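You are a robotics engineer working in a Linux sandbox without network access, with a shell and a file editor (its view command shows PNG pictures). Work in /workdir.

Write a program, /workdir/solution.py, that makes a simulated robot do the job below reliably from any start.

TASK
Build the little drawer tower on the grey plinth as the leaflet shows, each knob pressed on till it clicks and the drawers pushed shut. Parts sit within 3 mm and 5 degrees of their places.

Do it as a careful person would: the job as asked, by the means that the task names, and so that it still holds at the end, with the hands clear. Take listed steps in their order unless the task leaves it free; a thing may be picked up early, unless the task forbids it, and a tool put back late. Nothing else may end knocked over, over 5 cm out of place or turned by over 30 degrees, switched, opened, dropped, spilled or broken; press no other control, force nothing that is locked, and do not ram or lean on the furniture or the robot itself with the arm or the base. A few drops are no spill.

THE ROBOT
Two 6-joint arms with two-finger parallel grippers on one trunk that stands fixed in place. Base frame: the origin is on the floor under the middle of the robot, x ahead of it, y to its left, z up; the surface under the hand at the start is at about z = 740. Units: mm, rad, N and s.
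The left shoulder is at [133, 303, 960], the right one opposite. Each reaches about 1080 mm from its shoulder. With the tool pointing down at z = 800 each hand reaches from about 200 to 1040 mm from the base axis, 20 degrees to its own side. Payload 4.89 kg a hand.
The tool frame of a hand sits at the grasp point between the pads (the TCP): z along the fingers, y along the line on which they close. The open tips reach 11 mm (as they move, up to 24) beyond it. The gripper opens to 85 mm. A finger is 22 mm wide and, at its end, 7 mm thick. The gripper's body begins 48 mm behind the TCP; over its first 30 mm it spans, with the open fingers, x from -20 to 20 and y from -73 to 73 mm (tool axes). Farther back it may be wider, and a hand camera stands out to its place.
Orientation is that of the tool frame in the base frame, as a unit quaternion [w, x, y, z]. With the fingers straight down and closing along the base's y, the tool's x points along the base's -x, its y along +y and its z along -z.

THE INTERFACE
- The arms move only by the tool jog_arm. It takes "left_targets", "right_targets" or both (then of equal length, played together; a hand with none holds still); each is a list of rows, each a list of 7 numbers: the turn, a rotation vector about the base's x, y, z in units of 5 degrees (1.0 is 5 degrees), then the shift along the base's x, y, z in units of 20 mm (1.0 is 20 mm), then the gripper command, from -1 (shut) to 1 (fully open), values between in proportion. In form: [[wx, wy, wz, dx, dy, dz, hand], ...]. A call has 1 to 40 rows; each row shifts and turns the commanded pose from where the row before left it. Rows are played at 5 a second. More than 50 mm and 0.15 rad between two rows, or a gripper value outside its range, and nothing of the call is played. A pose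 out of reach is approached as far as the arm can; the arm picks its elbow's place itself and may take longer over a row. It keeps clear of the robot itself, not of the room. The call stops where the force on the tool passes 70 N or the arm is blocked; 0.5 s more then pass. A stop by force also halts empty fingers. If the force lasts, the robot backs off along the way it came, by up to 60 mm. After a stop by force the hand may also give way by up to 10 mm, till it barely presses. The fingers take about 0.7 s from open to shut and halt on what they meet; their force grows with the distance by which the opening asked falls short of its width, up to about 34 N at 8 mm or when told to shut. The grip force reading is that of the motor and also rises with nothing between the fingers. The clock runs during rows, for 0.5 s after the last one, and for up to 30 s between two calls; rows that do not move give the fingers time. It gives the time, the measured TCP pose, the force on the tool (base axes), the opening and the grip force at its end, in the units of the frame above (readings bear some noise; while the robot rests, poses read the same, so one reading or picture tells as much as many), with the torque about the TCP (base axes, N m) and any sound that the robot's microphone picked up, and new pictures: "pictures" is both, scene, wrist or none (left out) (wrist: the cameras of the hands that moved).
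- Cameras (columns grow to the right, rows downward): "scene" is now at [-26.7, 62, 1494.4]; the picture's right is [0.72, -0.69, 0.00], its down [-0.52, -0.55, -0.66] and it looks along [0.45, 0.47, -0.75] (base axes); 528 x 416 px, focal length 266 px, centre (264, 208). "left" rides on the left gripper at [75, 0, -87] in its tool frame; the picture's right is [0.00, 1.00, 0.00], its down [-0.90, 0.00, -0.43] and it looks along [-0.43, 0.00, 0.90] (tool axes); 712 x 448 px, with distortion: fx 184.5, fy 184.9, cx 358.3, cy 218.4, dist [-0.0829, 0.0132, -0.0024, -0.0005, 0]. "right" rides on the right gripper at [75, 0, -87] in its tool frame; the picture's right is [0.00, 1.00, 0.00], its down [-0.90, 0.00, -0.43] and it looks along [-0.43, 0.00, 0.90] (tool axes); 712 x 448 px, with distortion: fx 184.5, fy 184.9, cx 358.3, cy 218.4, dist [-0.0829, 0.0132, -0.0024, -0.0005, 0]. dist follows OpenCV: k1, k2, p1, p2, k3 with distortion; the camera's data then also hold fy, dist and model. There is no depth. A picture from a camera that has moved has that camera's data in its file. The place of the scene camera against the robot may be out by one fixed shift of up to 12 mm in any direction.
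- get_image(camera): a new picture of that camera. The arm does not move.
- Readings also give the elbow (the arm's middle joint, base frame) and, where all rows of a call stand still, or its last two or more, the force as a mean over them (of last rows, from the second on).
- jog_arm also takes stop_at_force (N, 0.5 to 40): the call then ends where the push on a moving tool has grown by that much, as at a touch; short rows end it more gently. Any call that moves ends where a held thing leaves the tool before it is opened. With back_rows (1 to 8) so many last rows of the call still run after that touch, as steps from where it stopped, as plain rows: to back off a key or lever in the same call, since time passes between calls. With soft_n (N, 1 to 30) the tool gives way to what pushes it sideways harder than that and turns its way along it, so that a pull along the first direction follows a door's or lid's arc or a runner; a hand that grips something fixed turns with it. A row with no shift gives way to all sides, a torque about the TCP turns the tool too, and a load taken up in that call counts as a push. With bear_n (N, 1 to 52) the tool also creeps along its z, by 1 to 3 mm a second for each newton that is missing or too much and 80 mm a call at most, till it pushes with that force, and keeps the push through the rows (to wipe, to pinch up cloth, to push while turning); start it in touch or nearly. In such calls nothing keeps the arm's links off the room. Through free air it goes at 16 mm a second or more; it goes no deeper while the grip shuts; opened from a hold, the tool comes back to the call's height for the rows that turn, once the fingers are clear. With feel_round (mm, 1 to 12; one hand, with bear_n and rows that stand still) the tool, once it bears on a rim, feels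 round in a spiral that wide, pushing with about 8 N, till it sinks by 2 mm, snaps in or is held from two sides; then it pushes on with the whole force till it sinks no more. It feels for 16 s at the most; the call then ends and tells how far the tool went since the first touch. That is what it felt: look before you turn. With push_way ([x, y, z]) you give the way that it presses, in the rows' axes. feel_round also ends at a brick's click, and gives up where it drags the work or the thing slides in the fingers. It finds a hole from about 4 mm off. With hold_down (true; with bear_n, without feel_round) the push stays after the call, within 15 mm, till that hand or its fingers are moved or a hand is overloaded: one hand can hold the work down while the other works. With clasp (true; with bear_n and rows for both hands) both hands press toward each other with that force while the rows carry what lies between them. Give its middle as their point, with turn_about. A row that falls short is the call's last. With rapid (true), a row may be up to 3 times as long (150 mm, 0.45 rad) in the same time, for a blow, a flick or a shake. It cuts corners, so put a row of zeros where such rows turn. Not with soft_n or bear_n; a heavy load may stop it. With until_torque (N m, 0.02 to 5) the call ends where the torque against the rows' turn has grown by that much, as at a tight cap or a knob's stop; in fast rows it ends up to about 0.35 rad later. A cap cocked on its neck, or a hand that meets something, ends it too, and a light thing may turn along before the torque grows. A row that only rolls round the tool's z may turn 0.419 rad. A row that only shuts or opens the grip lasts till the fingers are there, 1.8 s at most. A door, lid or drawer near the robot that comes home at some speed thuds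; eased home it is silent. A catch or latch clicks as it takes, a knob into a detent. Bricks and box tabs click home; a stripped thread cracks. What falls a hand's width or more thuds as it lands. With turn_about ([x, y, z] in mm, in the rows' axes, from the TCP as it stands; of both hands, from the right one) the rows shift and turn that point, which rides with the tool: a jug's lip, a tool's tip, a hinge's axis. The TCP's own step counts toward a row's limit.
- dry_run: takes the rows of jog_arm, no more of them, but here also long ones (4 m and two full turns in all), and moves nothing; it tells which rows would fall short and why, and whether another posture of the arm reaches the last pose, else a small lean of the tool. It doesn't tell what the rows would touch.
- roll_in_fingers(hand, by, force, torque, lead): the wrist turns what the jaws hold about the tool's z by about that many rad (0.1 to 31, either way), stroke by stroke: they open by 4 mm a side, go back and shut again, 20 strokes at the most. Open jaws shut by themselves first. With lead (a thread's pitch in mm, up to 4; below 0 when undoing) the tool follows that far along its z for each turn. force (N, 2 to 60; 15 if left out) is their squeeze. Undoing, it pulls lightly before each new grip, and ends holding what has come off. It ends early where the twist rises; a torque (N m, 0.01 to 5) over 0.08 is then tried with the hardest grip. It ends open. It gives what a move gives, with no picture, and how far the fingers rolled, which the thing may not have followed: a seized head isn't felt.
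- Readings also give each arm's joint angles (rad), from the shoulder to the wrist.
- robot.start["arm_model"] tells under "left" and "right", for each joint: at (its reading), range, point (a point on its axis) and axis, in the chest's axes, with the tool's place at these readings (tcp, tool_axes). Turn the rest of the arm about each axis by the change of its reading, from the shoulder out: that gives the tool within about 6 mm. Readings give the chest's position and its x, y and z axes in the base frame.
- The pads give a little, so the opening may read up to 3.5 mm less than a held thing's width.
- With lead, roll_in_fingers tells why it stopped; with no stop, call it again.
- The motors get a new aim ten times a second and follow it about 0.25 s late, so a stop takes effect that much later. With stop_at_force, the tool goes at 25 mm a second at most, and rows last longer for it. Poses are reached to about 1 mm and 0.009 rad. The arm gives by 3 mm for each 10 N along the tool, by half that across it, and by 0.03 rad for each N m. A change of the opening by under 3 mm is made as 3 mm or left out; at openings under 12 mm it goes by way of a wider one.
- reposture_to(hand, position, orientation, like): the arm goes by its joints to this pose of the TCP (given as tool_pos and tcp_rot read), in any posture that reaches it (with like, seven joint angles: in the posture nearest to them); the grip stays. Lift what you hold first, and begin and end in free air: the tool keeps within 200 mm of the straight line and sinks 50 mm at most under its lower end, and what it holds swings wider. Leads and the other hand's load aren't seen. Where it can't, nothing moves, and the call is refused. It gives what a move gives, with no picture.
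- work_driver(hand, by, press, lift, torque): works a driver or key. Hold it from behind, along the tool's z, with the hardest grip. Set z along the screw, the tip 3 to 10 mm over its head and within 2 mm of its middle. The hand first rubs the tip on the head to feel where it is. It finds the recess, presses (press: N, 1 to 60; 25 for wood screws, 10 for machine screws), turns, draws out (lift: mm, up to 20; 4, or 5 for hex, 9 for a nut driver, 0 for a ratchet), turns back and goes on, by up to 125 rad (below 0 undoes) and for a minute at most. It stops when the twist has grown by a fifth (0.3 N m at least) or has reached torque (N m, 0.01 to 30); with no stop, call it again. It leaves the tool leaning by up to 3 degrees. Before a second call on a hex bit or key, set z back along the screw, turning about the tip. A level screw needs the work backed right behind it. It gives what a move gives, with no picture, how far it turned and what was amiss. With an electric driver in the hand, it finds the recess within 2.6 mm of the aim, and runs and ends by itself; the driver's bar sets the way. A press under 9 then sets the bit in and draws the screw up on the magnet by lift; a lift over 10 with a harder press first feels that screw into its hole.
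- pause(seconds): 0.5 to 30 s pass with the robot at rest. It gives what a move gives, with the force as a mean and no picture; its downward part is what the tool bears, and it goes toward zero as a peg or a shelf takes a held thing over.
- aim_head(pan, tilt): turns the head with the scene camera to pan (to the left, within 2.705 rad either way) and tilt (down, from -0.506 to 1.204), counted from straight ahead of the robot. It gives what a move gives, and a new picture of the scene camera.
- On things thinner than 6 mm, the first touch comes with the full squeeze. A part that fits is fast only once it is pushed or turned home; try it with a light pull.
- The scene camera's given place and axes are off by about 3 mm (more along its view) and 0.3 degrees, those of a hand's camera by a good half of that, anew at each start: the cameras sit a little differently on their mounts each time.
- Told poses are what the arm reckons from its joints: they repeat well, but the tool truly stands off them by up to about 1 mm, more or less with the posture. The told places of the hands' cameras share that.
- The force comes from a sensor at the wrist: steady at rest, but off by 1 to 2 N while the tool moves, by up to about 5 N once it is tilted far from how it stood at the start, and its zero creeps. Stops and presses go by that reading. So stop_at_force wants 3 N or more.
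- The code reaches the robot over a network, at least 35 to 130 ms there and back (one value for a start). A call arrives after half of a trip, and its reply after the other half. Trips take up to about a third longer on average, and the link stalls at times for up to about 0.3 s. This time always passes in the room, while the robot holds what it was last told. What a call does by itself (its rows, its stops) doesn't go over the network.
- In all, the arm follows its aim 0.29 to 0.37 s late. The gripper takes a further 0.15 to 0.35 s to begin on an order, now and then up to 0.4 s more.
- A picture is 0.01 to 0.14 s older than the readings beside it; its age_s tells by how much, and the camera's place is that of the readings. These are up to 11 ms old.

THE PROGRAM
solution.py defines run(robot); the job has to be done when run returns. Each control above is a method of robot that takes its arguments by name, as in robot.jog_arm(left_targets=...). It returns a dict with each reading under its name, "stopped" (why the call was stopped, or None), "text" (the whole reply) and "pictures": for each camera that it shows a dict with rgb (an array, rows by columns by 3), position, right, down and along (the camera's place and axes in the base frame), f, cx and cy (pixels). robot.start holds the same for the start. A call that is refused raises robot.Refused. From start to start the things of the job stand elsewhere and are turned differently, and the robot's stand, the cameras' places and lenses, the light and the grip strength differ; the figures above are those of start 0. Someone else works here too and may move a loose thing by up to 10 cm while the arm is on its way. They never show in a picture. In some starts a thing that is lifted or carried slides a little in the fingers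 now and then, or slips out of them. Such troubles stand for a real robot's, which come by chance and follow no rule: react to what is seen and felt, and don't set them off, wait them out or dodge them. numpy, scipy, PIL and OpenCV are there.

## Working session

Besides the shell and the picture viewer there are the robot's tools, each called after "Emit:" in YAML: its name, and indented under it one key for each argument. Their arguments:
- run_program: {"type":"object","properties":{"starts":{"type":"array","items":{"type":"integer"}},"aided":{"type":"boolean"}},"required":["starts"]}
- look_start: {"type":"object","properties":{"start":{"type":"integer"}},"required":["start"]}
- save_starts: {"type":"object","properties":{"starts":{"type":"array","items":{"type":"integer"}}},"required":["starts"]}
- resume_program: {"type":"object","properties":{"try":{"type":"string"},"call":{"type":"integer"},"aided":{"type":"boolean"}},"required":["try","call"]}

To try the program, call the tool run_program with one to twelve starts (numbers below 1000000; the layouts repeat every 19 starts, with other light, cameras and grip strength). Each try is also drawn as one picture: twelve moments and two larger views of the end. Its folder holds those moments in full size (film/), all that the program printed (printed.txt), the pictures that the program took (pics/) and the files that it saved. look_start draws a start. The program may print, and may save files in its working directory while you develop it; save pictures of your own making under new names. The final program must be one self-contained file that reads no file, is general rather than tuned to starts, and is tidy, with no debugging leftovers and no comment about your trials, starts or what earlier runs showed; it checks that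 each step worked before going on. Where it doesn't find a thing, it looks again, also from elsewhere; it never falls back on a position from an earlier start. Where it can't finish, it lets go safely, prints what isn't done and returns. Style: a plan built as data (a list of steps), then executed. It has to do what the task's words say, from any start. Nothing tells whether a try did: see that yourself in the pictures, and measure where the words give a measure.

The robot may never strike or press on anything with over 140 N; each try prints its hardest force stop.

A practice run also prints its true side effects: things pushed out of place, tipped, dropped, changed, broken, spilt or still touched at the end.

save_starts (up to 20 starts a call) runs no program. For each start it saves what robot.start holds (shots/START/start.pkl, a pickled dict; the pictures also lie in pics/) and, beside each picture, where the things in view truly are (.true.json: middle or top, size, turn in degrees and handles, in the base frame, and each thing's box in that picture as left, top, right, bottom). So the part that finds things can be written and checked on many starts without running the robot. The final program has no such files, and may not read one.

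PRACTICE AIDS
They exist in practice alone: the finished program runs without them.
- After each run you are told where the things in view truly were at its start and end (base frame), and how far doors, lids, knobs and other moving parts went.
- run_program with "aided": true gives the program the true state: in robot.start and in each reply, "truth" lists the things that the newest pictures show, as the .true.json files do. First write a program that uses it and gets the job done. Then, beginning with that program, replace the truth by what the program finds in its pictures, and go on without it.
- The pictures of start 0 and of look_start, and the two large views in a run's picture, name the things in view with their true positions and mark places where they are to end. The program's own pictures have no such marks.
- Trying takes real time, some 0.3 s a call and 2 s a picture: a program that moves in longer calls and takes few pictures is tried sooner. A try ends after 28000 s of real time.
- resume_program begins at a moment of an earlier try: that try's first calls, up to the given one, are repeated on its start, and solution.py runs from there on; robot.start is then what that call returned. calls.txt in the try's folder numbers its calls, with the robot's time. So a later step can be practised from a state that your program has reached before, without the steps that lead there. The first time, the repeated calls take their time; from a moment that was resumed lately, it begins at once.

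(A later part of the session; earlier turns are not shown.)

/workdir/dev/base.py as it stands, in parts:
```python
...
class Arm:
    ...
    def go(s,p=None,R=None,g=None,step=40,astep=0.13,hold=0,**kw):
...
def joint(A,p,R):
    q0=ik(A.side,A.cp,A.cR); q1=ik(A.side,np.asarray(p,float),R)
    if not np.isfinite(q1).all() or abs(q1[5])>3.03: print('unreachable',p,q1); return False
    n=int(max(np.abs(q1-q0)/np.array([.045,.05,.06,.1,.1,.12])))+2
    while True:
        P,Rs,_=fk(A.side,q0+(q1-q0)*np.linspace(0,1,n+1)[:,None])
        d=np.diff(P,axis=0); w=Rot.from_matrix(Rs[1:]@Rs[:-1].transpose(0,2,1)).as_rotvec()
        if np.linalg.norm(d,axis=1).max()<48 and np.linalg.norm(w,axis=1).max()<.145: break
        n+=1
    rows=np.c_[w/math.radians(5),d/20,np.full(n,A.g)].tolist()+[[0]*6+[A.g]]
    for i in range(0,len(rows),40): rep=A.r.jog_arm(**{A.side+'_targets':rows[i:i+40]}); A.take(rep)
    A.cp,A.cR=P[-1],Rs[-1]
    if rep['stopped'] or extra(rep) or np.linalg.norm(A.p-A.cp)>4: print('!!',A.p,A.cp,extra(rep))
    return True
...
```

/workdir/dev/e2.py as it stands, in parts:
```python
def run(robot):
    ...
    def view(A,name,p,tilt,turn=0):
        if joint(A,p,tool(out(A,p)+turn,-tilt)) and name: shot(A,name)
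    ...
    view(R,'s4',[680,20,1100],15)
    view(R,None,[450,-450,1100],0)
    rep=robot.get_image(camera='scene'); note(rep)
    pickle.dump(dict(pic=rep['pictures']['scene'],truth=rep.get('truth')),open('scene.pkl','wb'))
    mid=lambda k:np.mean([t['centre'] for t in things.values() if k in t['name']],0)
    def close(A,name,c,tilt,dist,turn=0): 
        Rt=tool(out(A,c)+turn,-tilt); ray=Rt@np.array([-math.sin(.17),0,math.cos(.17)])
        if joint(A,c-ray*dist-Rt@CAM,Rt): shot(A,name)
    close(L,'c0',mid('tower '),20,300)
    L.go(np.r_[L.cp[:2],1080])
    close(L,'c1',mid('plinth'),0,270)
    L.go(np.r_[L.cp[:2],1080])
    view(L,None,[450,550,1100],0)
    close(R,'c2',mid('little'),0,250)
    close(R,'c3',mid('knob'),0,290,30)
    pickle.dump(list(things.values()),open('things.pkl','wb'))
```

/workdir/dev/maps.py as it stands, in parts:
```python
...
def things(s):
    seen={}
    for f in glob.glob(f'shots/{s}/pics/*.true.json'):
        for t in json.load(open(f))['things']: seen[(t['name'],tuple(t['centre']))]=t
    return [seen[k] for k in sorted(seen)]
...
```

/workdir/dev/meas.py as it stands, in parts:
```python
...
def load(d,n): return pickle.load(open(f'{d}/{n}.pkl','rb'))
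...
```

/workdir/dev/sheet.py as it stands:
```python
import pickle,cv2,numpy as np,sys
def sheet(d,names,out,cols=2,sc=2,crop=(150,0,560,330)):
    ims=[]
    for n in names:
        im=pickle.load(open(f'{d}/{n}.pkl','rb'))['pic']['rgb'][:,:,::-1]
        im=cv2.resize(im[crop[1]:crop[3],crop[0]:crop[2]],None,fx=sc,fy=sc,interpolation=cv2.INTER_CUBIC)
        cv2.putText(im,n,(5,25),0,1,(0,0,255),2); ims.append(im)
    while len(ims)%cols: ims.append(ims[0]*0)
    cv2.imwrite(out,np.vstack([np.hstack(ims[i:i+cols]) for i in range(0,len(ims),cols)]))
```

Emit:
run_program:
  starts: [0,1,2,3,4,5,6,7,8,9]
  aided: true

```text
start 0: the program ran to its end; ended at 56 s after 25 calls; force stops 0; side effects: none; picture: runs/012_start0/film.png
truly, at the start (base frame, mm): grey plinth middle [540.0, 586.0, 748.0], turned 32.0 degrees; tower frame middle [357.0, 790.0, 770.0], turned -95.0 degrees; little pink drawer middle [467.0, 392.0, 803.0], turned -98.0 degrees; tower frame middle [371.0, 941.0, 770.0], turned -95.0 degrees; little teal drawer middle [551.0, 381.0, 803.0], turned -98.0 degrees; tower frame middle [509.0, 776.0, 770.0], turned -95.0 degrees; little purple drawer middle [383.0, 404.0, 803.0], turned -98.0 degrees; tower top middle [523.0, 927.0, 757.0], turned -95.0 degrees; drawer knob middle [383.0, 298.0, 752.0], turned 82.0 degrees; drawer knob middle [479.0, 253.0, 752.0], turned -51.0 degrees; drawer knob middle [463.0, 311.0, 752.0], turned 75.0 degrees; drawer tray middle [461.0, 353.0, 745.0], turned -98.0 degrees
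truly, at the end (base frame, mm): grey plinth middle [540.0, 586.0, 748.0], turned 32.0 degrees; tower frame middle [357.0, 790.0, 770.0], turned -95.0 degrees; little pink drawer middle [467.0, 392.0, 803.0], turned -98.0 degrees; tower frame middle [371.0, 941.0, 770.0], turned -95.0 degrees; little teal drawer middle [551.0, 381.0, 803.0], turned -98.0 degrees; tower frame middle [509.0, 776.0, 770.0], turned -95.0 degrees; little purple drawer middle [383.0, 404.0, 803.0], turned -98.0 degrees; tower top middle [523.0, 927.0, 757.0], turned -95.0 degrees; drawer knob middle [383.0, 298.0, 752.0], turned 82.0 degrees; drawer knob middle [479.0, 253.0, 752.0], turned -51.0 degrees; drawer knob middle [463.0, 311.0, 752.0], turned 75.0 degrees; drawer tray middle [461.0, 353.0, 745.0], turned -98.0 degrees
unreachable [481.64984956 421.57304127 962.39619173] [ 0.96348584         nan         nan         nan  1.57079633 -0.14284254]

start 1: the program ran to its end; ended at 60 s after 27 calls; force stops 0; side effects: none; picture: runs/012_start1/film.png
truly, at the start (base frame, mm): grey plinth middle [533.0, 166.0, 748.0], turned 139.0 degrees; tower frame middle [434.0, 372.0, 770.0], turned -91.0 degrees; little pink drawer middle [440.0, -15.0, 803.0], turned -90.0 degrees; tower frame middle [436.0, 524.0, 770.0], turned -91.0 degrees; little teal drawer middle [525.0, -15.0, 803.0], turned -90.0 degrees; tower frame middle [586.0, 370.0, 770.0], turned -91.0 degrees; little purple drawer middle [355.0, -15.0, 803.0], turned -90.0 degrees; tower top middle [588.0, 522.0, 757.0], turned -91.0 degrees; drawer knob middle [370.0, -120.0, 752.0], turned 90.0 degrees; drawer knob middle [533.0, -102.0, 752.0], turned -23.0 degrees; drawer knob middle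 [494.0, -174.0, 750.0], turned -33.0 degrees; drawer tray middle [440.0, -55.0, 745.0], turned -90.0 degrees; frame tray middle [511.0, 447.0, 745.0], turned -91.0 degrees; leaflet middle [886.0, 99.0, 873.0], turned -101.0 degrees
truly, at the end (base frame, mm): grey plinth middle [533.0, 166.0, 748.0], turned 139.0 degrees; tower frame middle [434.0, 372.0, 770.0], turned -91.0 degrees; little pink drawer middle [440.0, -15.0, 803.0], turned -90.0 degrees; tower frame middle [436.0, 524.0, 770.0], turned -91.0 degrees; little teal drawer middle [525.0, -15.0, 803.0], turned -90.0 degrees; tower frame middle [586.0, 370.0, 770.0], turned -91.0 degrees; little purple drawer middle [355.0, -15.0, 803.0], turned -90.0 degrees; tower top middle [588.0, 522.0, 757.0], turned -91.0 degrees; drawer knob middle [370.0, -120.0, 752.0], turned 90.0 degrees; drawer knob middle [533.0, -102.0, 752.0], turned -23.0 degrees; drawer knob middle [494.0, -174.0, 750.0], turned -33.0 degrees; drawer tray middle [440.0, -55.0, 745.0], turned -90.0 degrees; frame tray middle [511.0, 447.0, 745.0], turned -91.0 degrees; lilac pyjama shorts middle [639.0, 724.0, 774.0], its own corners (two of the hem, then the upper outer ends) [[629.0, 678.0, 741.0], [758.0, 687.0, 741.0], [757.0, 791.0, 745.0], [609.0, 817.0, 742.0]], the middle of its top edge [715.0, 744.0, 741.0], 18% lying open

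start 2: the program ran to its end; ended at 62 s after 27 calls; force stops 0; side effects: none; picture: runs/012_start2/film.png
truly, at the start (base frame, mm): grey plinth middle [779.0, 71.0, 748.0], turned -135.0 degrees; tower frame middle [862.0, 306.0, 770.0], turned -140.0 degrees; little pink drawer middle [604.0, 24.0, 803.0], turned -133.0 degrees; tower frame middle [978.0, 405.0, 770.0], turned -140.0 degrees; little teal drawer middle [716.0, -172.0, 799.0], turned -103.0 degrees; tower frame middle [961.0, 191.0, 770.0], turned -140.0 degrees; little purple drawer middle [543.0, 82.0, 803.0], turned -133.0 degrees; tower top middle [1076.0, 289.0, 757.0], turned -140.0 degrees; drawer knob middle [481.0, -4.0, 752.0], turned 47.0 degrees; drawer knob middle [580.0, -141.0, 752.0], turned 73.0 degrees; drawer knob middle [607.0, -71.0, 752.0], turned 124.0 degrees; drawer tray middle [577.0, -5.0, 745.0], turned -133.0 degrees
truly, at the end (base frame, mm): grey plinth middle [779.0, 71.0, 748.0], turned -135.0 degrees; tower frame middle [862.0, 306.0, 770.0], turned -140.0 degrees; little pink drawer middle [604.0, 24.0, 803.0], turned -133.0 degrees; tower frame middle [978.0, 405.0, 770.0], turned -140.0 degrees; little teal drawer middle [716.0, -172.0, 799.0], turned -103.0 degrees; tower frame middle [961.0, 191.0, 770.0], turned -140.0 degrees; little purple drawer middle [543.0, 82.0, 803.0], turned -133.0 degrees; tower top middle [1076.0, 289.0, 757.0], turned -140.0 degrees; drawer knob middle [481.0, -4.0, 752.0], turned 47.0 degrees; drawer knob middle [580.0, -141.0, 752.0], turned 73.0 degrees; drawer knob middle [607.0, -71.0, 752.0], turned 124.0 degrees; drawer tray middle [577.0, -5.0, 745.0], turned -133.0 degrees

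start 3: the program ran to its end; ended at 52 s after 25 calls; force stops 0; side effects: none; picture: runs/012_start3/film.png
truly, at the start (base frame, mm): grey plinth middle [857.0, 15.0, 748.0], turned -23.0 degrees; tower frame middle [886.0, 300.0, 770.0], turned -135.0 degrees; little pink drawer middle [653.0, -35.0, 803.0], turned -132.0 degrees; tower frame middle [994.0, 408.0, 770.0], turned -135.0 degrees; little teal drawer middle [696.0, -106.0, 803.0], turned 51.0 degrees; tower frame middle [994.0, 193.0, 770.0], turned -135.0 degrees; little purple drawer middle [590.0, 22.0, 803.0], turned -132.0 degrees; tower top middle [1101.0, 300.0, 757.0], turned -135.0 degrees; drawer knob middle [530.0, -65.0, 752.0], turned 48.0 degrees; drawer knob middle [554.0, -101.0, 752.0], turned -68.0 degrees; drawer knob middle [622.0, -183.0, 752.0], turned 29.0 degrees; drawer tray middle [626.0, -64.0, 745.0], turned -132.0 degrees
truly, at the end (base frame, mm): grey plinth middle [857.0, 15.0, 748.0], turned -23.0 degrees; tower frame middle [886.0, 300.0, 770.0], turned -135.0 degrees; little pink drawer middle [653.0, -35.0, 803.0], turned -132.0 degrees; tower frame middle [994.0, 408.0, 770.0], turned -135.0 degrees; little teal drawer middle [696.0, -106.0, 803.0], turned 51.0 degrees; tower frame middle [994.0, 193.0, 770.0], turned -135.0 degrees; little purple drawer middle [590.0, 22.0, 803.0], turned -132.0 degrees; tower top middle [1101.0, 300.0, 757.0], turned -135.0 degrees; drawer knob middle [530.0, -65.0, 752.0], turned 48.0 degrees; drawer knob middle [554.0, -101.0, 752.0], turned -68.0 degrees; drawer knob middle [622.0, -183.0, 752.0], turned 29.0 degrees; drawer tray middle [626.0, -64.0, 745.0], turned -132.0 degrees
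unreachable [883.13946258   1.71708614 927.10788707] [ 0.32450792         nan         nan         nan  1.57079633 -0.14564285]

start 4: the program ran to its end; ended at 55 s after 25 calls; force stops 0; side effects: none; picture: runs/012_start4/film.png
truly, at the start (base frame, mm): grey plinth middle [479.0, 545.0, 748.0], turned 61.0 degrees; tower frame middle [443.0, 743.0, 770.0], turned -90.0 degrees; little pink drawer middle [490.0, 342.0, 803.0], turned -78.0 degrees; tower frame middle [443.0, 895.0, 770.0], turned -90.0 degrees; little teal drawer middle [573.0, 361.0, 803.0], turned -78.0 degrees; tower frame middle [595.0, 743.0, 770.0], turned -90.0 degrees; little purple drawer middle [407.0, 324.0, 803.0], turned -78.0 degrees; tower top middle [595.0, 895.0, 757.0], turned -90.0 degrees; drawer knob middle [444.0, 225.0, 752.0], turned 102.0 degrees; drawer knob middle [507.0, 263.0, 752.0], turned -62.0 degrees; drawer knob middle [539.0, 217.0, 752.0], turned 82.0 degrees; frame tray middle [519.0, 819.0, 745.0], turned -90.0 degrees; drawer tray middle [499.0, 303.0, 745.0], turned -78.0 degrees
truly, at the end (base frame, mm): grey plinth middle [479.0, 545.0, 748.0], turned 61.0 degrees; tower frame middle [443.0, 743.0, 770.0], turned -90.0 degrees; little pink drawer middle [490.0, 342.0, 803.0], turned -78.0 degrees; tower frame middle [443.0, 895.0, 770.0], turned -90.0 degrees; little teal drawer middle [573.0, 361.0, 803.0], turned -78.0 degrees; tower frame middle [595.0, 743.0, 770.0], turned -90.0 degrees; little purple drawer middle [407.0, 324.0, 803.0], turned -78.0 degrees; tower top middle [595.0, 895.0, 757.0], turned -90.0 degrees; drawer knob middle [444.0, 225.0, 752.0], turned 102.0 degrees; drawer knob middle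 [507.0, 263.0, 752.0], turned -62.0 degrees; drawer knob middle [539.0, 217.0, 752.0], turned 82.0 degrees; drawer tray middle [499.0, 303.0, 745.0], turned -78.0 degrees
unreachable [506.06740178 370.81871928 962.39619173] [ 0.90909778         nan         nan         nan  1.57079633 -0.14812656]

start 5: the program ran to its end; ended at 56 s after 25 calls; force stops 0; side effects: none; picture: runs/012_start5/film.png
truly, at the start (base frame, mm): grey plinth middle [443.0, 584.0, 748.0], turned 124.0 degrees; tower frame middle [369.0, 778.0, 770.0], turned -92.0 degrees; little pink drawer middle [447.0, 385.0, 803.0], turned -88.0 degrees; tower frame middle [374.0, 930.0, 770.0], turned -92.0 degrees; little teal drawer middle [532.0, 387.0, 803.0], turned -88.0 degrees; tower frame middle [521.0, 774.0, 770.0], turned -92.0 degrees; little purple drawer middle [362.0, 382.0, 803.0], turned -88.0 degrees; tower top middle [526.0, 926.0, 757.0], turned -92.0 degrees; drawer knob middle [380.0, 278.0, 752.0], turned 92.0 degrees; drawer knob middle [474.0, 291.0, 752.0], turned -63.0 degrees; drawer knob middle [539.0, 248.0, 753.0], turned 156.0 degrees; frame tray middle [447.0, 852.0, 745.0], turned -92.0 degrees
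truly, at the end (base frame, mm): grey plinth middle [443.0, 584.0, 748.0], turned 124.0 degrees; tower frame middle [369.0, 778.0, 770.0], turned -92.0 degrees; little pink drawer middle [447.0, 385.0, 803.0], turned -88.0 degrees; tower frame middle [374.0, 930.0, 770.0], turned -92.0 degrees; little teal drawer middle [532.0, 387.0, 803.0], turned -88.0 degrees; tower frame middle [521.0, 774.0, 770.0], turned -92.0 degrees; little purple drawer middle [362.0, 382.0, 803.0], turned -88.0 degrees; tower top middle [526.0, 926.0, 757.0], turned -92.0 degrees; drawer knob middle [380.0, 278.0, 752.0], turned 92.0 degrees; drawer knob middle [474.0, 291.0, 752.0], turned -63.0 degrees; drawer knob middle [539.0, 248.0, 753.0], turned 156.0 degrees; drawer tray middle [448.0, 345.0, 745.0], turned -88.0 degrees; leaflet middle [800.0, 594.0, 873.0], turned -82.0 degrees
unreachable [461.17483553 414.1395805  962.39619173] [ 0.97722707         nan         nan         nan  1.57079633 -0.14528194]

start 6: the program ran to its end; ended at 63 s after 27 calls; force stops 0; side effects: none; picture: runs/012_start6/film.png
truly, at the start (base frame, mm): grey plinth middle [789.0, 158.0, 748.0], turned -84.0 degrees; tower frame middle [911.0, 333.0, 770.0], turned -135.0 degrees; little pink drawer middle [654.0, 32.0, 803.0], turned -135.0 degrees; tower frame middle [1019.0, 440.0, 770.0], turned -135.0 degrees; little teal drawer middle [714.0, -28.0, 803.0], turned -135.0 degrees; tower frame middle [1018.0, 225.0, 770.0], turned -135.0 degrees; little purple drawer middle [594.0, 92.0, 803.0], turned -135.0 degrees; tower top middle [1126.0, 333.0, 757.0], turned -135.0 degrees; drawer knob middle [530.0, 7.0, 752.0], turned 45.0 degrees; drawer knob middle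 [518.0, -78.0, 748.0], turned 49.0 degrees; drawer knob middle [566.0, -51.0, 752.0], turned -119.0 degrees; drawer tray middle [626.0, 3.0, 745.0], turned -135.0 degrees; leaflet middle [968.0, -172.0, 873.0], turned -120.0 degrees
truly, at the end (base frame, mm): grey plinth middle [789.0, 158.0, 748.0], turned -84.0 degrees; tower frame middle [911.0, 333.0, 770.0], turned -135.0 degrees; little pink drawer middle [654.0, 32.0, 803.0], turned -135.0 degrees; tower frame middle [1019.0, 440.0, 770.0], turned -135.0 degrees; little teal drawer middle [714.0, -28.0, 803.0], turned -135.0 degrees; tower frame middle [1018.0, 225.0, 770.0], turned -135.0 degrees; little purple drawer middle [594.0, 92.0, 803.0], turned -135.0 degrees; tower top middle [1126.0, 333.0, 757.0], turned -135.0 degrees; drawer knob middle [530.0, 7.0, 752.0], turned 45.0 degrees; drawer knob middle [518.0, -78.0, 748.0], turned 49.0 degrees; drawer knob middle [566.0, -51.0, 752.0], turned -119.0 degrees; drawer tray middle [626.0, 3.0, 745.0], turned -135.0 degrees

start 7: the program crashed; ended at 47 s after 22 calls; force stops 0; side effects: none; picture: runs/012_start7/film.png
truly, at the start (base frame, mm): grey plinth middle [830.0, 126.0, 748.0], turned 129.0 degrees; tower frame middle [861.0, 344.0, 770.0], turned -137.0 degrees; little pink drawer middle [662.0, 1.0, 803.0], turned -135.0 degrees; tower frame middle [971.0, 449.0, 770.0], turned -137.0 degrees; little teal drawer middle [711.0, -85.0, 803.0], turned -117.0 degrees; tower frame middle [965.0, 234.0, 770.0], turned -137.0 degrees; little purple drawer middle [602.0, 61.0, 803.0], turned -135.0 degrees; tower top middle [1076.0, 338.0, 757.0], turned -137.0 degrees; drawer knob middle [539.0, -24.0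, 752.0], turned 45.0 degrees; drawer knob middle [559.0, -60.0, 752.0], turned 104.0 degrees; drawer knob middle [469.0, -110.0, 748.0], turned 122.0 degrees; drawer tray middle [634.0, -28.0, 745.0], turned -135.0 degrees; leaflet middle [903.0, -185.0, 873.0], turned -138.0 degrees
truly, at the end (base frame, mm): grey plinth middle [830.0, 126.0, 748.0], turned 129.0 degrees; tower frame middle [861.0, 344.0, 770.0], turned -137.0 degrees; little pink drawer middle [662.0, 1.0, 803.0], turned -135.0 degrees; tower frame middle [971.0, 449.0, 770.0], turned -137.0 degrees; little teal drawer middle [711.0, -85.0, 803.0], turned -117.0 degrees; tower frame middle [965.0, 234.0, 770.0], turned -137.0 degrees; little purple drawer middle [602.0, 61.0, 803.0], turned -135.0 degrees; tower top middle [1076.0, 338.0, 757.0], turned -137.0 degrees; drawer knob middle [539.0, -24.0, 752.0], turned 45.0 degrees; drawer knob middle [559.0, -60.0, 752.0], turned 104.0 degrees; drawer knob middle [469.0, -110.0, 748.0], turned 122.0 degrees; leaflet middle [903.0, -185.0, 873.0], turned -138.0 degrees; frame tray middle [968.0, 341.0, 745.0], turned -137.0 degrees; drawer tray middle [634.0, -28.0, 745.0], turned -135.0 degrees
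Traceback (most recent call last):
  File "solution.py", line 141, in run
    L.go(np.r_[L.cp[:2],1080])
    ~~~~^^^^^^^^^^^^^^^^^^^^^^
  File "solution.py", line 30, in go
    if np.linalg.norm(s.p-s.cp)>4: raise RuntimeError(f'short {s.p} {s.cp} {rep["text"]}')
                                   ^^^^^^^^^^^^^^^^^^^^^^^^^^^^^^^^^^^^^^^^^^^^^^^^^^^^^^^
RuntimeError: short [ 856.8  116.1 1063.1] [ 857.39199846  115.54123695 1080.        ] clock: 47.3
left_tool_pos: [856.8, 116.1, 1063.1]
left_tcp_rot: [0.004, 0.18, 0.984, -0.002]
left_contact_force: [-0.2, 0.4, -0.3]
left_ft_torque: [-0.06, -0.01, 0.01]
left_gripper_width: 85.1
left_grasp_force: 0.1
left_joint angles: [0.206, 1.101, 0.0, 0.072, 1.182, 1.569, -0.157]
left_elbow: [428.9, 336.1, 1153.0]
left hand out of reach, approached as far as the arm can: row 4 (row 4: joint 3 at its end (1 is at the shoulder); short by 17.0 mm and 0.0 rad)
right_tool_pos: [450.0, -449.8, 1099.9]
right_tcp_rot: [-0.002, 0.037, 0.999, 0.001]
right_contact_force: [-0.3, -0.4, 0.2]
right_ft_torque: [0.05, -0.04, -0.02]
right_gripper_width: 85.1
right_grasp_force: 0.0
right_joint angles: [-0.428, -0.293, 0.0, 1.927, 1.63, 1.569, -0.353]
right_elbow: [-49.2, -363.2, 1367.0]
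left joints allow a turn about the tool's z of: [2.793, -3.142]
chest position: [-0.0, -0.1, 960.0]
chest axes: [[1.0, 0.0, 0.0001], [0.0, 1.0, 0.0], [-0.0001, 0.0, 1.0]]
head pan, tilt: [0.073, 0.846]

start 8: the program crashed; ended at 48 s after 22 calls; force stops 0; side effects: none; picture: runs/012_start8/film.png
truly, at the start (base frame, mm): grey plinth middle [814.0, -10.0, 748.0], turned 110.0 degrees; tower frame middle [888.0, 206.0, 770.0], turned -132.0 degrees; little pink drawer middle [654.0, -110.0, 803.0], turned -135.0 degrees; tower frame middle [990.0, 319.0, 770.0], turned -132.0 degrees; little teal drawer middle [714.0, -170.0, 803.0], turned -135.0 degrees; tower frame middle [1001.0, 104.0, 770.0], turned -132.0 degrees; little purple drawer middle [594.0, -49.0, 803.0], turned -135.0 degrees; tower top middle [1103.0, 217.0, 757.0], turned -132.0 degrees; drawer knob middle [530.0, -134.0, 752.0], turned 45.0 degrees; drawer knob middle [521.0, -213.0, 748.0], turned 24.0 degrees; drawer knob middle [573.0, -193.0, 752.0], turned 154.0 degrees; drawer tray middle [626.0, -138.0, 745.0], turned -135.0 degrees; frame tray middle [995.0, 211.0, 745.0], turned -132.0 degrees
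truly, at the end (base frame, mm): grey plinth middle [814.0, -10.0, 748.0], turned 110.0 degrees; tower frame middle [888.0, 206.0, 770.0], turned -132.0 degrees; little pink drawer middle [654.0, -110.0, 803.0], turned -135.0 degrees; tower frame middle [990.0, 319.0, 770.0], turned -132.0 degrees; little teal drawer middle [714.0, -170.0, 803.0], turned -135.0 degrees; tower frame middle [1001.0, 104.0, 770.0], turned -132.0 degrees; little purple drawer middle [594.0, -49.0, 803.0], turned -135.0 degrees; tower top middle [1103.0, 217.0, 757.0], turned -132.0 degrees; drawer knob middle [530.0, -134.0, 752.0], turned 45.0 degrees; drawer knob middle [521.0, -213.0, 748.0], turned 24.0 degrees; drawer knob middle [573.0, -193.0, 752.0], turned 154.0 degrees; leaflet middle [982.0, -238.0, 873.0], turned -144.0 degrees; drawer tray middle [626.0, -138.0, 745.0], turned -135.0 degrees; frame tray middle [995.0, 211.0, 745.0], turned -132.0 degrees
Traceback (most recent call last):
  File "solution.py", line 141, in run
    L.go(np.r_[L.cp[:2],1080])
    ~~~~^^^^^^^^^^^^^^^^^^^^^^
  File "solution.py", line 30, in go
    if np.linalg.norm(s.p-s.cp)>4: raise RuntimeError(f'short {s.p} {s.cp} {rep["text"]}')
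                                   ^^^^^^^^^^^^^^^^^^^^^^^^^^^^^^^^^^^^^^^^^^^^^^^^^^^^^^^
RuntimeError: short [838.7 -23.9 945.6] [ 839.47001699  -24.52534126 1080.        ] clock: 47.8
left_tool_pos: [838.7, -23.9, 945.6]
left_tcp_rot: [0.003, 0.256, 0.967, -0.001]
left_contact_force: [0.4, -0.2, -0.2]
left_ft_torque: [0.04, 0.05, 0.01]
left_gripper_width: 85.1
left_grasp_force: 0.0
left_joint angles: [0.368, 1.274, 0.0, 0.033, 1.314, 1.571, -0.152]
left_elbow: [437.1, 267.0, 1085.3]
left hand out of reach, approached as far as the arm can: row 1 (row 1: joint 3 at its end (1 is at the shoulder); short by 20.0 mm and 0.0 rad)
right_tool_pos: [450.3, -449.4, 1099.9]
right_tcp_rot: [-0.001, 0.041, 0.999, 0.001]
right_contact_force: [0.1, -0.1, 0.5]
right_ft_torque: [0.0, 0.02, 0.0]
right_gripper_width: 85.1
right_grasp_force: 0.2
right_joint angles: [-0.426, -0.293, 0.0, 1.927, 1.632, 1.569, -0.344]
right_elbow: [-49.3, -363.0, 1367.1]
left joints allow a turn about the tool's z of: [2.793, -3.142]
chest position: [-0.2, 0.0, 960.2]
chest axes: [[1.0, 0.0, 0.0001], [0.0, 1.0, 0.0], [-0.0001, 0.0, 1.0]]
head pan, tilt: [0.016, 0.829]

start 9: the program ran to its end; ended at 59 s after 27 calls; force stops 0; side effects: none; picture: runs/012_start9/film.png
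truly, at the start (base frame, mm): grey plinth middle [587.0, 512.0, 748.0], turned 138.0 degrees; tower frame middle [422.0, 728.0, 770.0], turned -92.0 degrees; little pink drawer middle [490.0, 335.0, 803.0], turned -90.0 degrees; tower frame middle [428.0, 880.0, 770.0], turned -92.0 degrees; little teal drawer middle [659.0, 228.0, 799.0], turned -99.0 degrees; tower frame middle [574.0, 722.0, 770.0], turned -92.0 degrees; little purple drawer middle [405.0, 335.0, 803.0], turned -90.0 degrees; tower top middle [580.0, 873.0, 757.0], turned -92.0 degrees; drawer knob middle [420.0, 230.0, 752.0], turned 90.0 degrees; drawer knob middle [543.0, 152.0, 748.0], turned -16.0 degrees; drawer knob middle [525.0, 209.0, 752.0], turned -54.0 degrees; frame tray middle [501.0, 801.0, 745.0], turned -92.0 degrees; drawer tray middle [490.0, 295.0, 745.0], turned -90.0 degrees
truly, at the end (base frame, mm): grey plinth middle [587.0, 512.0, 748.0], turned 138.0 degrees; tower frame middle [422.0, 728.0, 770.0], turned -92.0 degrees; little pink drawer middle [490.0, 335.0, 803.0], turned -90.0 degrees; tower frame middle [428.0, 880.0, 770.0], turned -92.0 degrees; little teal drawer middle [659.0, 228.0, 799.0], turned -99.0 degrees; tower frame middle [574.0, 722.0, 770.0], turned -92.0 degrees; little purple drawer middle [405.0, 335.0, 803.0], turned -90.0 degrees; tower top middle [580.0, 873.0, 757.0], turned -92.0 degrees; drawer knob middle [420.0, 230.0, 752.0], turned 90.0 degrees; drawer knob middle [543.0, 152.0, 748.0], turned -16.0 degrees; drawer knob middle [525.0, 209.0, 752.0], turned -54.0 degrees; drawer tray middle [490.0, 295.0, 745.0], turned -90.0 degrees; frame tray middle [501.0, 801.0, 745.0], turned -92.0 degrees
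```

```bash
cd /workdir; python3 - <<'E'
s=open('dev/e2.py').read()
s=s.replace("""    close(L,'c0',mid('tower '),20,300)
    L.go(np.r_[L.cp[:2],1080])
    close(L,'c1',mid('plinth'),0,270)
    L.go(np.r_[L.cp[:2],1080])
""","""    close(L,'c0',mid('tower '),20,300)
    view(L,None,[600,350,1100],0)
    close(L,'c1',mid('plinth'),12,270)
    view(L,None,[600,300,1100],0)
""")
open('dev/e2.py','w').write(s)
b=open('dev/base.py').read().replace("print('unreachable',p,q1); ","")
open('dev/base.py','w').write(b)
E
cat dev/base.py dev/kin.py dev/e2.py > solution.py
```

```text
(no output)
```

Emit:
run_program:
  starts: [7,8,10,11,12,13,14,15,16,17,18]
  aided: true

```text
start 7: the program ran to its end; ended at 66 s after 27 calls; force stops 0; side effects: none; picture: runs/013_start7/film.png
truly, at the start (base frame, mm): grey plinth middle [830.0, 126.0, 748.0], turned 129.0 degrees; tower frame middle [861.0, 344.0, 770.0], turned -137.0 degrees; little pink drawer middle [662.0, 1.0, 803.0], turned -135.0 degrees; tower frame middle [971.0, 449.0, 770.0], turned -137.0 degrees; little teal drawer middle [711.0, -85.0, 803.0], turned -117.0 degrees; tower frame middle [965.0, 234.0, 770.0], turned -137.0 degrees; little purple drawer middle [602.0, 61.0, 803.0], turned -135.0 degrees; tower top middle [1076.0, 338.0, 757.0], turned -137.0 degrees; drawer knob middle [539.0, -24.0, 752.0], turned 45.0 degrees; drawer knob middle [559.0, -60.0, 752.0], turned 104.0 degrees; drawer knob middle [469.0, -110.0, 748.0], turned 122.0 degrees; drawer tray middle [634.0, -28.0, 745.0], turned -135.0 degrees; leaflet middle [903.0, -185.0, 873.0], turned -138.0 degrees
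truly, at the end (base frame, mm): grey plinth middle [830.0, 126.0, 748.0], turned 129.0 degrees; tower frame middle [861.0, 344.0, 770.0], turned -137.0 degrees; little pink drawer middle [662.0, 1.0, 803.0], turned -135.0 degrees; tower frame middle [971.0, 449.0, 770.0], turned -137.0 degrees; little teal drawer middle [711.0, -85.0, 803.0], turned -117.0 degrees; tower frame middle [965.0, 234.0, 770.0], turned -137.0 degrees; little purple drawer middle [602.0, 61.0, 803.0], turned -135.0 degrees; tower top middle [1076.0, 338.0, 757.0], turned -137.0 degrees; drawer knob middle [539.0, -24.0, 752.0], turned 45.0 degrees; drawer knob middle [559.0, -60.0, 752.0], turned 104.0 degrees; drawer knob middle [469.0, -110.0, 748.0], turned 122.0 degrees; drawer tray middle [634.0, -28.0, 745.0], turned -135.0 degrees; leaflet middle [903.0, -185.0, 873.0], turned -138.0 degrees

start 8: the program ran to its end; ended at 67 s after 27 calls; force stops 0; side effects: none; picture: runs/013_start8/film.png
truly, at the start (base frame, mm): grey plinth middle [814.0, -10.0, 748.0], turned 110.0 degrees; tower frame middle [888.0, 206.0, 770.0], turned -132.0 degrees; little pink drawer middle [654.0, -110.0, 803.0], turned -135.0 degrees; tower frame middle [990.0, 319.0, 770.0], turned -132.0 degrees; little teal drawer middle [714.0, -170.0, 803.0], turned -135.0 degrees; tower frame middle [1001.0, 104.0, 770.0], turned -132.0 degrees; little purple drawer middle [594.0, -49.0, 803.0], turned -135.0 degrees; tower top middle [1103.0, 217.0, 757.0], turned -132.0 degrees; drawer knob middle [530.0, -134.0, 752.0], turned 45.0 degrees; drawer knob middle [521.0, -213.0, 748.0], turned 24.0 degrees; drawer knob middle [573.0, -193.0, 752.0], turned 154.0 degrees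; drawer tray middle [626.0, -138.0, 745.0], turned -135.0 degrees; frame tray middle [995.0, 211.0, 745.0], turned -132.0 degrees
truly, at the end (base frame, mm): grey plinth middle [814.0, -10.0, 748.0], turned 110.0 degrees; tower frame middle [888.0, 206.0, 770.0], turned -132.0 degrees; little pink drawer middle [654.0, -110.0, 803.0], turned -135.0 degrees; tower frame middle [990.0, 319.0, 770.0], turned -132.0 degrees; little teal drawer middle [714.0, -170.0, 803.0], turned -135.0 degrees; tower frame middle [1001.0, 104.0, 770.0], turned -132.0 degrees; little purple drawer middle [594.0, -49.0, 803.0], turned -135.0 degrees; tower top middle [1103.0, 217.0, 757.0], turned -132.0 degrees; drawer knob middle [530.0, -134.0, 752.0], turned 45.0 degrees; drawer knob middle [521.0, -213.0, 748.0], turned 24.0 degrees; drawer knob middle [573.0, -193.0, 752.0], turned 154.0 degrees; drawer tray middle [626.0, -138.0, 745.0], turned -135.0 degrees; leaflet middle [982.0, -238.0, 873.0], turned -144.0 degrees

start 10: the program ran to its end; ended at 66 s after 27 calls; force stops 0; side effects: none; picture: runs/013_start10/film.png
truly, at the start (base frame, mm): grey plinth middle [799.0, 64.0, 748.0], turned -126.0 degrees; tower frame middle [851.0, 265.0, 770.0], turned -135.0 degrees; little pink drawer middle [665.0, -72.0, 803.0], turned -144.0 degrees; tower frame middle [958.0, 372.0, 770.0], turned -135.0 degrees; little teal drawer middle [715.0, -141.0, 803.0], turned -144.0 degrees; tower frame middle [958.0, 157.0, 770.0], turned -135.0 degrees; little purple drawer middle [616.0, -3.0, 803.0], turned -144.0 degrees; tower top middle [1066.0, 265.0, 757.0], turned -135.0 degrees; drawer knob middle [539.0, -76.0, 752.0], turned 36.0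 degrees; drawer knob middle [513.0, -213.0, 748.0], turned 33.0 degrees; drawer knob middle [610.0, -144.0, 752.0], turned 118.0 degrees; drawer tray middle [633.0, -95.0, 745.0], turned -144.0 degrees; frame tray middle [958.0, 265.0, 745.0], turned -135.0 degrees
truly, at the end (base frame, mm): grey plinth middle [799.0, 64.0, 748.0], turned -126.0 degrees; tower frame middle [851.0, 265.0, 770.0], turned -135.0 degrees; little pink drawer middle [665.0, -72.0, 803.0], turned -144.0 degrees; tower frame middle [958.0, 372.0, 770.0], turned -135.0 degrees; little teal drawer middle [715.0, -141.0, 803.0], turned -144.0 degrees; tower frame middle [958.0, 157.0, 770.0], turned -135.0 degrees; little purple drawer middle [616.0, -3.0, 803.0], turned -144.0 degrees; tower top middle [1066.0, 265.0, 757.0], turned -135.0 degrees; drawer knob middle [539.0, -76.0, 752.0], turned 36.0 degrees; drawer knob middle [513.0, -213.0, 748.0], turned 33.0 degrees; drawer knob middle [610.0, -144.0, 752.0], turned 118.0 degrees; drawer tray middle [633.0, -95.0, 745.0], turned -144.0 degrees

start 11: the program ran to its end; ended at 66 s after 27 calls; force stops 0; side effects: none; picture: runs/013_start11/film.png
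truly, at the start (base frame, mm): grey plinth middle [839.0, -9.0, 748.0], turned 140.0 degrees; tower frame middle [886.0, 230.0, 770.0], turned -135.0 degrees; little pink drawer middle [662.0, -103.0, 803.0], turned -146.0 degrees; tower frame middle [993.0, 337.0, 770.0], turned -135.0 degrees; little teal drawer middle [692.0, -192.0, 803.0], turned 40.0 degrees; tower frame middle [993.0, 122.0, 770.0], turned -135.0 degrees; little purple drawer middle [615.0, -32.0, 803.0], turned -146.0 degrees; tower top middle [1101.0, 230.0, 757.0], turned -135.0 degrees; drawer knob middle [536.0, -104.0, 752.0], turned 34.0 degrees; drawer knob middle [604.0, -168.0, 752.0], turned 72.0 degrees; drawer knob middle [614.0, -220.0, 752.0], turned 34.0 degrees; drawer tray middle [629.0, -125.0, 745.0], turned -146.0 degrees; leaflet middle [1047.0, -360.0, 873.0], turned -142.0 degrees
truly, at the end (base frame, mm): grey plinth middle [839.0, -9.0, 748.0], turned 140.0 degrees; tower frame middle [886.0, 230.0, 770.0], turned -135.0 degrees; little pink drawer middle [662.0, -103.0, 803.0], turned -146.0 degrees; tower frame middle [993.0, 337.0, 770.0], turned -135.0 degrees; little teal drawer middle [692.0, -192.0, 803.0], turned 40.0 degrees; tower frame middle [993.0, 122.0, 770.0], turned -135.0 degrees; little purple drawer middle [615.0, -32.0, 803.0], turned -146.0 degrees; tower top middle [1101.0, 230.0, 757.0], turned -135.0 degrees; drawer knob middle [536.0, -104.0, 752.0], turned 34.0 degrees; drawer knob middle [604.0, -168.0, 752.0], turned 72.0 degrees; drawer knob middle [614.0, -220.0, 752.0], turned 34.0 degrees; drawer tray middle [629.0, -125.0, 745.0], turned -146.0 degrees

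start 12: the program ran to its end; ended at 66 s after 27 calls; force stops 0; side effects: none; picture: runs/013_start12/film.png
truly, at the start (base frame, mm): grey plinth middle [868.0, 97.0, 748.0], turned -28.0 degrees; tower frame middle [877.0, 364.0, 770.0], turned -137.0 degrees; little pink drawer middle [676.0, 17.0, 803.0], turned -136.0 degrees; tower frame middle [989.0, 467.0, 770.0], turned -137.0 degrees; little teal drawer middle [735.0, -44.0, 803.0], turned -136.0 degrees; tower frame middle [979.0, 252.0, 770.0], turned -137.0 degrees; little purple drawer middle [618.0, 79.0, 803.0], turned -136.0 degrees; tower top middle [1091.0, 355.0, 757.0], turned -137.0 degrees; drawer knob middle [552.0, -4.0, 752.0], turned 44.0 degrees; drawer knob middle [620.0, -33.0, 752.0], turned 89.0 degrees; drawer knob middle [612.0, -117.0, 753.0], turned 153.0 degrees; drawer tray middle [647.0, -10.0, 745.0], turned -136.0 degrees; frame tray middle [984.0, 360.0, 745.0], turned -137.0 degrees
truly, at the end (base frame, mm): grey plinth middle [868.0, 97.0, 748.0], turned -28.0 degrees; tower frame middle [877.0, 364.0, 770.0], turned -137.0 degrees; little pink drawer middle [676.0, 17.0, 803.0], turned -136.0 degrees; tower frame middle [989.0, 467.0, 770.0], turned -137.0 degrees; little teal drawer middle [735.0, -44.0, 803.0], turned -136.0 degrees; tower frame middle [979.0, 252.0, 770.0], turned -137.0 degrees; little purple drawer middle [618.0, 79.0, 803.0], turned -136.0 degrees; tower top middle [1091.0, 355.0, 757.0], turned -137.0 degrees; drawer knob middle [552.0, -4.0, 752.0], turned 44.0 degrees; drawer knob middle [620.0, -33.0, 752.0], turned 89.0 degrees; drawer knob middle [612.0, -117.0, 753.0], turned 153.0 degrees; drawer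 tray middle [647.0, -10.0, 745.0], turned -136.0 degrees

start 13: the program ran to its end; ended at 63 s after 27 calls; force stops 0; side effects: none; picture: runs/013_start13/film.png
truly, at the start (base frame, mm): grey plinth middle [814.0, 69.0, 748.0], turned 62.0 degrees; tower frame middle [890.0, 267.0, 770.0], turned -134.0 degrees; little pink drawer middle [654.0, -15.0, 803.0], turned -132.0 degrees; tower frame middle [997.0, 375.0, 770.0], turned -134.0 degrees; little teal drawer middle [803.0, -139.0, 799.0], turned 35.0 degrees; tower frame middle [999.0, 160.0, 770.0], turned -134.0 degrees; little purple drawer middle [590.0, 42.0, 803.0], turned -132.0 degrees; tower top middle [1105.0, 269.0, 757.0], turned -134.0 degrees; drawer knob middle [531.0, -46.0, 752.0], turned 48.0 degrees; drawer knob middle [517.0, -156.0, 748.0], turned 88.0 degrees; drawer knob middle [567.0, -201.0, 748.0], turned -92.0 degrees; drawer tray middle [627.0, -45.0, 745.0], turned -132.0 degrees; leaflet middle [1087.0, -244.0, 873.0], turned -139.0 degrees
truly, at the end (base frame, mm): grey plinth middle [814.0, 69.0, 748.0], turned 62.0 degrees; tower frame middle [890.0, 267.0, 770.0], turned -134.0 degrees; little pink drawer middle [654.0, -15.0, 803.0], turned -132.0 degrees; tower frame middle [997.0, 375.0, 770.0], turned -134.0 degrees; little teal drawer middle [803.0, -139.0, 799.0], turned 35.0 degrees; tower frame middle [999.0, 160.0, 770.0], turned -134.0 degrees; little purple drawer middle [590.0, 42.0, 803.0], turned -132.0 degrees; tower top middle [1105.0, 269.0, 757.0], turned -134.0 degrees; drawer knob middle [531.0, -46.0, 752.0], turned 48.0 degrees; drawer knob middle [517.0, -156.0, 748.0], turned 88.0 degrees; drawer knob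 middle [567.0, -201.0, 748.0], turned -92.0 degrees; drawer tray middle [627.0, -45.0, 745.0], turned -132.0 degrees

start 14: the program ran to its end; ended at 66 s after 27 calls; force stops 0; side effects: none; picture: runs/013_start14/film.png
truly, at the start (base frame, mm): grey plinth middle [834.0, 111.0, 748.0], turned 148.0 degrees; tower frame middle [890.0, 347.0, 770.0], turned -135.0 degrees; little pink drawer middle [676.0, 22.0, 803.0], turned -138.0 degrees; tower frame middle [998.0, 455.0, 770.0], turned -135.0 degrees; little teal drawer middle [706.0, -61.0, 803.0], turned -89.0 degrees; tower frame middle [998.0, 240.0, 770.0], turned -135.0 degrees; little purple drawer middle [618.0, 85.0, 803.0], turned -138.0 degrees; tower top middle [1105.0, 347.0, 757.0], turned -135.0 degrees; drawer knob middle [551.0, 3.0, 752.0], turned 42.0 degrees; drawer knob middle [577.0, -135.0, 748.0], turned 100.0 degrees; drawer knob middle [586.0, -19.0, 752.0], turned -128.0 degrees; drawer tray middle [646.0, -5.0, 745.0], turned -138.0 degrees
truly, at the end (base frame, mm): grey plinth middle [834.0, 111.0, 748.0], turned 148.0 degrees; tower frame middle [890.0, 347.0, 770.0], turned -135.0 degrees; little pink drawer middle [676.0, 22.0, 803.0], turned -138.0 degrees; tower frame middle [998.0, 455.0, 770.0], turned -135.0 degrees; little teal drawer middle [706.0, -61.0, 803.0], turned -89.0 degrees; tower frame middle [998.0, 240.0, 770.0], turned -135.0 degrees; little purple drawer middle [618.0, 85.0, 803.0], turned -138.0 degrees; tower top middle [1105.0, 347.0, 757.0], turned -135.0 degrees; drawer knob middle [551.0, 3.0, 752.0], turned 42.0 degrees; drawer knob middle [577.0, -135.0, 748.0], turned 100.0 degrees; drawer knob middle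 [586.0, -19.0, 752.0], turned -128.0 degrees; drawer tray middle [646.0, -5.0, 745.0], turned -138.0 degrees

start 15: the program ran to its end; ended at 70 s after 27 calls; force stops 0; side effects: none; picture: runs/013_start15/film.png
truly, at the start (base frame, mm): grey plinth middle [809.0, -4.0, 748.0], turned -119.0 degrees; tower frame middle [882.0, 221.0, 770.0], turned -138.0 degrees; little pink drawer middle [619.0, -74.0, 803.0], turned -135.0 degrees; tower frame middle [995.0, 323.0, 770.0], turned -138.0 degrees; little teal drawer middle [679.0, -134.0, 803.0], turned -135.0 degrees; tower frame middle [984.0, 108.0, 770.0], turned -138.0 degrees; little purple drawer middle [559.0, -14.0, 803.0], turned -135.0 degrees; tower top middle [1097.0, 210.0, 757.0], turned -138.0 degrees; drawer knob middle [495.0, -99.0, 752.0], turned 45.0 degrees; drawer knob middle [518.0, -223.0, 748.0], turned -133.0 degrees; drawer knob middle [573.0, -254.0, 750.0], turned 50.0 degrees; drawer tray middle [590.0, -103.0, 745.0], turned -135.0 degrees; leaflet middle [1028.0, -321.0, 873.0], turned -133.0 degrees
truly, at the end (base frame, mm): grey plinth middle [809.0, -4.0, 748.0], turned -119.0 degrees; tower frame middle [882.0, 221.0, 770.0], turned -138.0 degrees; little pink drawer middle [619.0, -74.0, 803.0], turned -135.0 degrees; tower frame middle [995.0, 323.0, 770.0], turned -138.0 degrees; little teal drawer middle [679.0, -134.0, 803.0], turned -135.0 degrees; tower frame middle [984.0, 108.0, 770.0], turned -138.0 degrees; little purple drawer middle [559.0, -14.0, 803.0], turned -135.0 degrees; tower top middle [1097.0, 210.0, 757.0], turned -138.0 degrees; drawer knob middle [495.0, -99.0, 752.0], turned 45.0 degrees; drawer knob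 middle [518.0, -223.0, 748.0], turned -133.0 degrees; drawer knob middle [573.0, -254.0, 750.0], turned 50.0 degrees; drawer tray middle [590.0, -103.0, 745.0], turned -135.0 degrees

start 16: the program ran to its end; ended at 66 s after 25 calls; force stops 0; side effects: none; picture: runs/013_start16/film.png
truly, at the start (base frame, mm): grey plinth middle [442.0, 582.0, 748.0], turned 165.0 degrees; tower frame middle [384.0, 782.0, 770.0], turned -93.0 degrees; little pink drawer middle [452.0, 393.0, 803.0], turned -102.0 degrees; tower frame middle [391.0, 933.0, 770.0], turned -93.0 degrees; little teal drawer middle [630.0, 279.0, 799.0], turned -105.0 degrees; tower frame middle [535.0, 774.0, 770.0], turned -93.0 degrees; little purple drawer middle [369.0, 411.0, 803.0], turned -102.0 degrees; tower top middle [543.0, 926.0, 757.0], turned -93.0 degrees; drawer knob middle [361.0, 305.0, 752.0], turned 78.0 degrees; drawer knob middle [455.0, 269.0, 752.0], turned 98.0 degrees; drawer knob middle [405.0, 265.0, 752.0], turned 177.0 degrees; frame tray middle [463.0, 854.0, 745.0], turned -93.0 degrees; drawer tray middle [443.0, 354.0, 745.0], turned -102.0 degrees
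truly, at the end (base frame, mm): grey plinth middle [442.0, 582.0, 748.0], turned 165.0 degrees; tower frame middle [384.0, 782.0, 770.0], turned -93.0 degrees; little pink drawer middle [452.0, 393.0, 803.0], turned -102.0 degrees; tower frame middle [391.0, 933.0, 770.0], turned -93.0 degrees; little teal drawer middle [630.0, 279.0, 799.0], turned -105.0 degrees; tower frame middle [535.0, 774.0, 770.0], turned -93.0 degrees; little purple drawer middle [369.0, 411.0, 803.0], turned -102.0 degrees; tower top middle [543.0, 926.0, 757.0], turned -93.0 degrees; drawer knob middle [361.0, 305.0, 752.0], turned 78.0 degrees; drawer knob middle [455.0, 269.0, 752.0], turned 98.0 degrees; drawer knob middle [405.0, 265.0, 752.0], turned 177.0 degrees; drawer tray middle [443.0, 354.0, 745.0], turned -102.0 degrees

start 17: the program ran to its end; ended at 65 s after 27 calls; force stops 0; side effects: none; picture: runs/013_start17/film.png
truly, at the start (base frame, mm): grey plinth middle [790.0, 111.0, 748.0], turned -22.0 degrees; tower frame middle [886.0, 300.0, 770.0], turned -135.0 degrees; little pink drawer middle [669.0, -28.0, 803.0], turned -134.0 degrees; tower frame middle [994.0, 408.0, 770.0], turned -135.0 degrees; little teal drawer middle [730.0, -87.0, 803.0], turned -134.0 degrees; tower frame middle [994.0, 193.0, 770.0], turned -135.0 degrees; little purple drawer middle [608.0, 31.0, 803.0], turned -134.0 degrees; tower top middle [1101.0, 300.0, 757.0], turned -135.0 degrees; drawer knob middle [545.0, -54.0, 752.0], turned 46.0 degrees; drawer knob middle [601.0, -136.0, 752.0], turned -37.0 degrees; drawer knob middle [649.0, -119.0, 752.0], turned 143.0 degrees; drawer tray middle [641.0, -57.0, 745.0], turned -134.0 degrees;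 leaflet middle [989.0, -258.0, 873.0], turned -128.0 degrees
truly, at the end (base frame, mm): grey plinth middle [790.0, 111.0, 748.0], turned -22.0 degrees; tower frame middle [886.0, 300.0, 770.0], turned -135.0 degrees; little pink drawer middle [669.0, -28.0, 803.0], turned -134.0 degrees; tower frame middle [994.0, 408.0, 770.0], turned -135.0 degrees; little teal drawer middle [730.0, -87.0, 803.0], turned -134.0 degrees; tower frame middle [994.0, 193.0, 770.0], turned -135.0 degrees; little purple drawer middle [608.0, 31.0, 803.0], turned -134.0 degrees; tower top middle [1101.0, 300.0, 757.0], turned -135.0 degrees; drawer knob middle [545.0, -54.0, 752.0], turned 46.0 degrees; drawer knob middle [601.0, -136.0, 752.0], turned -37.0 degrees; drawer knob middle [649.0, -119.0, 752.0], turned 143.0 degrees; drawer tray middle [641.0, -57.0, 745.0], turned -134.0 degrees; leaflet middle [989.0, -258.0, 873.0], turned -128.0 degrees

start 18: the program ran to its end; ended at 64 s after 27 calls; force stops 0; side effects: none; picture: runs/013_start18/film.png
truly, at the start (base frame, mm): grey plinth middle [845.0, 77.0, 748.0], turned -136.0 degrees; tower frame middle [891.0, 309.0, 770.0], turned -137.0 degrees; little pink drawer middle [654.0, -32.0, 803.0], turned -134.0 degrees; tower frame middle [1003.0, 413.0, 770.0], turned -137.0 degrees; little teal drawer middle [763.0, -197.0, 799.0], turned -148.0 degrees; tower frame middle [995.0, 198.0, 770.0], turned -137.0 degrees; little purple drawer middle [592.0, 27.0, 803.0], turned -134.0 degrees; tower top middle [1106.0, 301.0, 757.0], turned -137.0 degrees; drawer knob middle [530.0, -59.0, 752.0], turned 46.0 degrees; drawer knob middle [674.0, -135.0, 752.0], turned -147.0 degrees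; drawer knob middle [646.0, -162.0, 752.0], turned -143.0 degrees; drawer tray middle [626.0, -61.0, 745.0], turned -134.0 degrees; frame tray middle [999.0, 305.0, 745.0], turned -137.0 degrees
truly, at the end (base frame, mm): grey plinth middle [845.0, 77.0, 748.0], turned -136.0 degrees; tower frame middle [891.0, 309.0, 770.0], turned -137.0 degrees; little pink drawer middle [654.0, -32.0, 803.0], turned -134.0 degrees; tower frame middle [1003.0, 413.0, 770.0], turned -137.0 degrees; little teal drawer middle [763.0, -197.0, 799.0], turned -148.0 degrees; tower frame middle [995.0, 198.0, 770.0], turned -137.0 degrees; little purple drawer middle [592.0, 27.0, 803.0], turned -134.0 degrees; tower top middle [1106.0, 301.0, 757.0], turned -137.0 degrees; drawer knob middle [530.0, -59.0, 752.0], turned 46.0 degrees; drawer knob middle [674.0, -135.0, 752.0], turned -147.0 degrees; drawer knob middle [646.0, -162.0, 752.0], turned -143.0 degrees; drawer tray middle [626.0, -61.0, 745.0], turned -134.0 degrees
```

```bash
cd /workdir; mkdir -p data; for s in 0 1 2 3 4 5 6 9; do ln -sfn ../runs/012_start$s data/$s; done; for s in 7 8 10 11 12 13 14 15 16 17 18; do ln -sfn ../runs/013_start$s data/$s; done
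python3 -c "
import sys,pickle,os; sys.path.insert(0,'dev')
from sheet import sheet
for s in range(19):
    T=pickle.load(open(f'data/{s}/things.pkl','rb')); print(s,len(T),[ (t['centre'],t['yaw']) for t in T if t['name']=='leaflet'],[n for n in ('c0','c1','c2','c3') if not os.path.exists(f'data/{s}/{n}.pkl')])
sheet('data/7',['s0','s1','s2','s3','s4','c0','c1','c2','c3'],'pics/a.png',cols=3,sc=0.9,crop=(0,0,712,448))
"
```

```text
0 15 [([850.0, 598.0, 873.0], -99.0)] ['c2']
1 15 [([886.0, 99.0, 873.0], -101.0)] []
2 15 [([1014.0, -169.0, 873.0], -124.0)] []
3 15 [([1062.0, -155.0, 873.0], -143.0)] ['c1']
4 15 [([821.0, 576.0, 873.0], -93.0)] ['c2']
5 15 [([800.0, 594.0, 873.0], -82.0)] ['c2']
6 15 [([968.0, -172.0, 873.0], -120.0)] []
7 15 [([903.0, -185.0, 873.0], -138.0)] []
8 15 [([982.0, -238.0, 873.0], -144.0)] []
9 15 [([872.0, 487.0, 873.0], -70.0)] []
10 15 [([1063.0, -128.0, 873.0], -125.0)] []
11 15 [([1047.0, -360.0, 873.0], -142.0)] []
12 15 [([1042.0, -211.0, 873.0], -138.0)] []
13 15 [([1087.0, -244.0, 873.0], -139.0)] []
14 15 [([1091.0, -40.0, 873.0], -144.0)] []
15 15 [([1028.0, -321.0, 873.0], -133.0)] []
16 15 [([862.0, 480.0, 873.0], -99.0)] ['c2']
17 15 [([989.0, -258.0, 873.0], -128.0)] []
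18 15 [([1086.0, -102.0, 873.0], -142.0)] []
```

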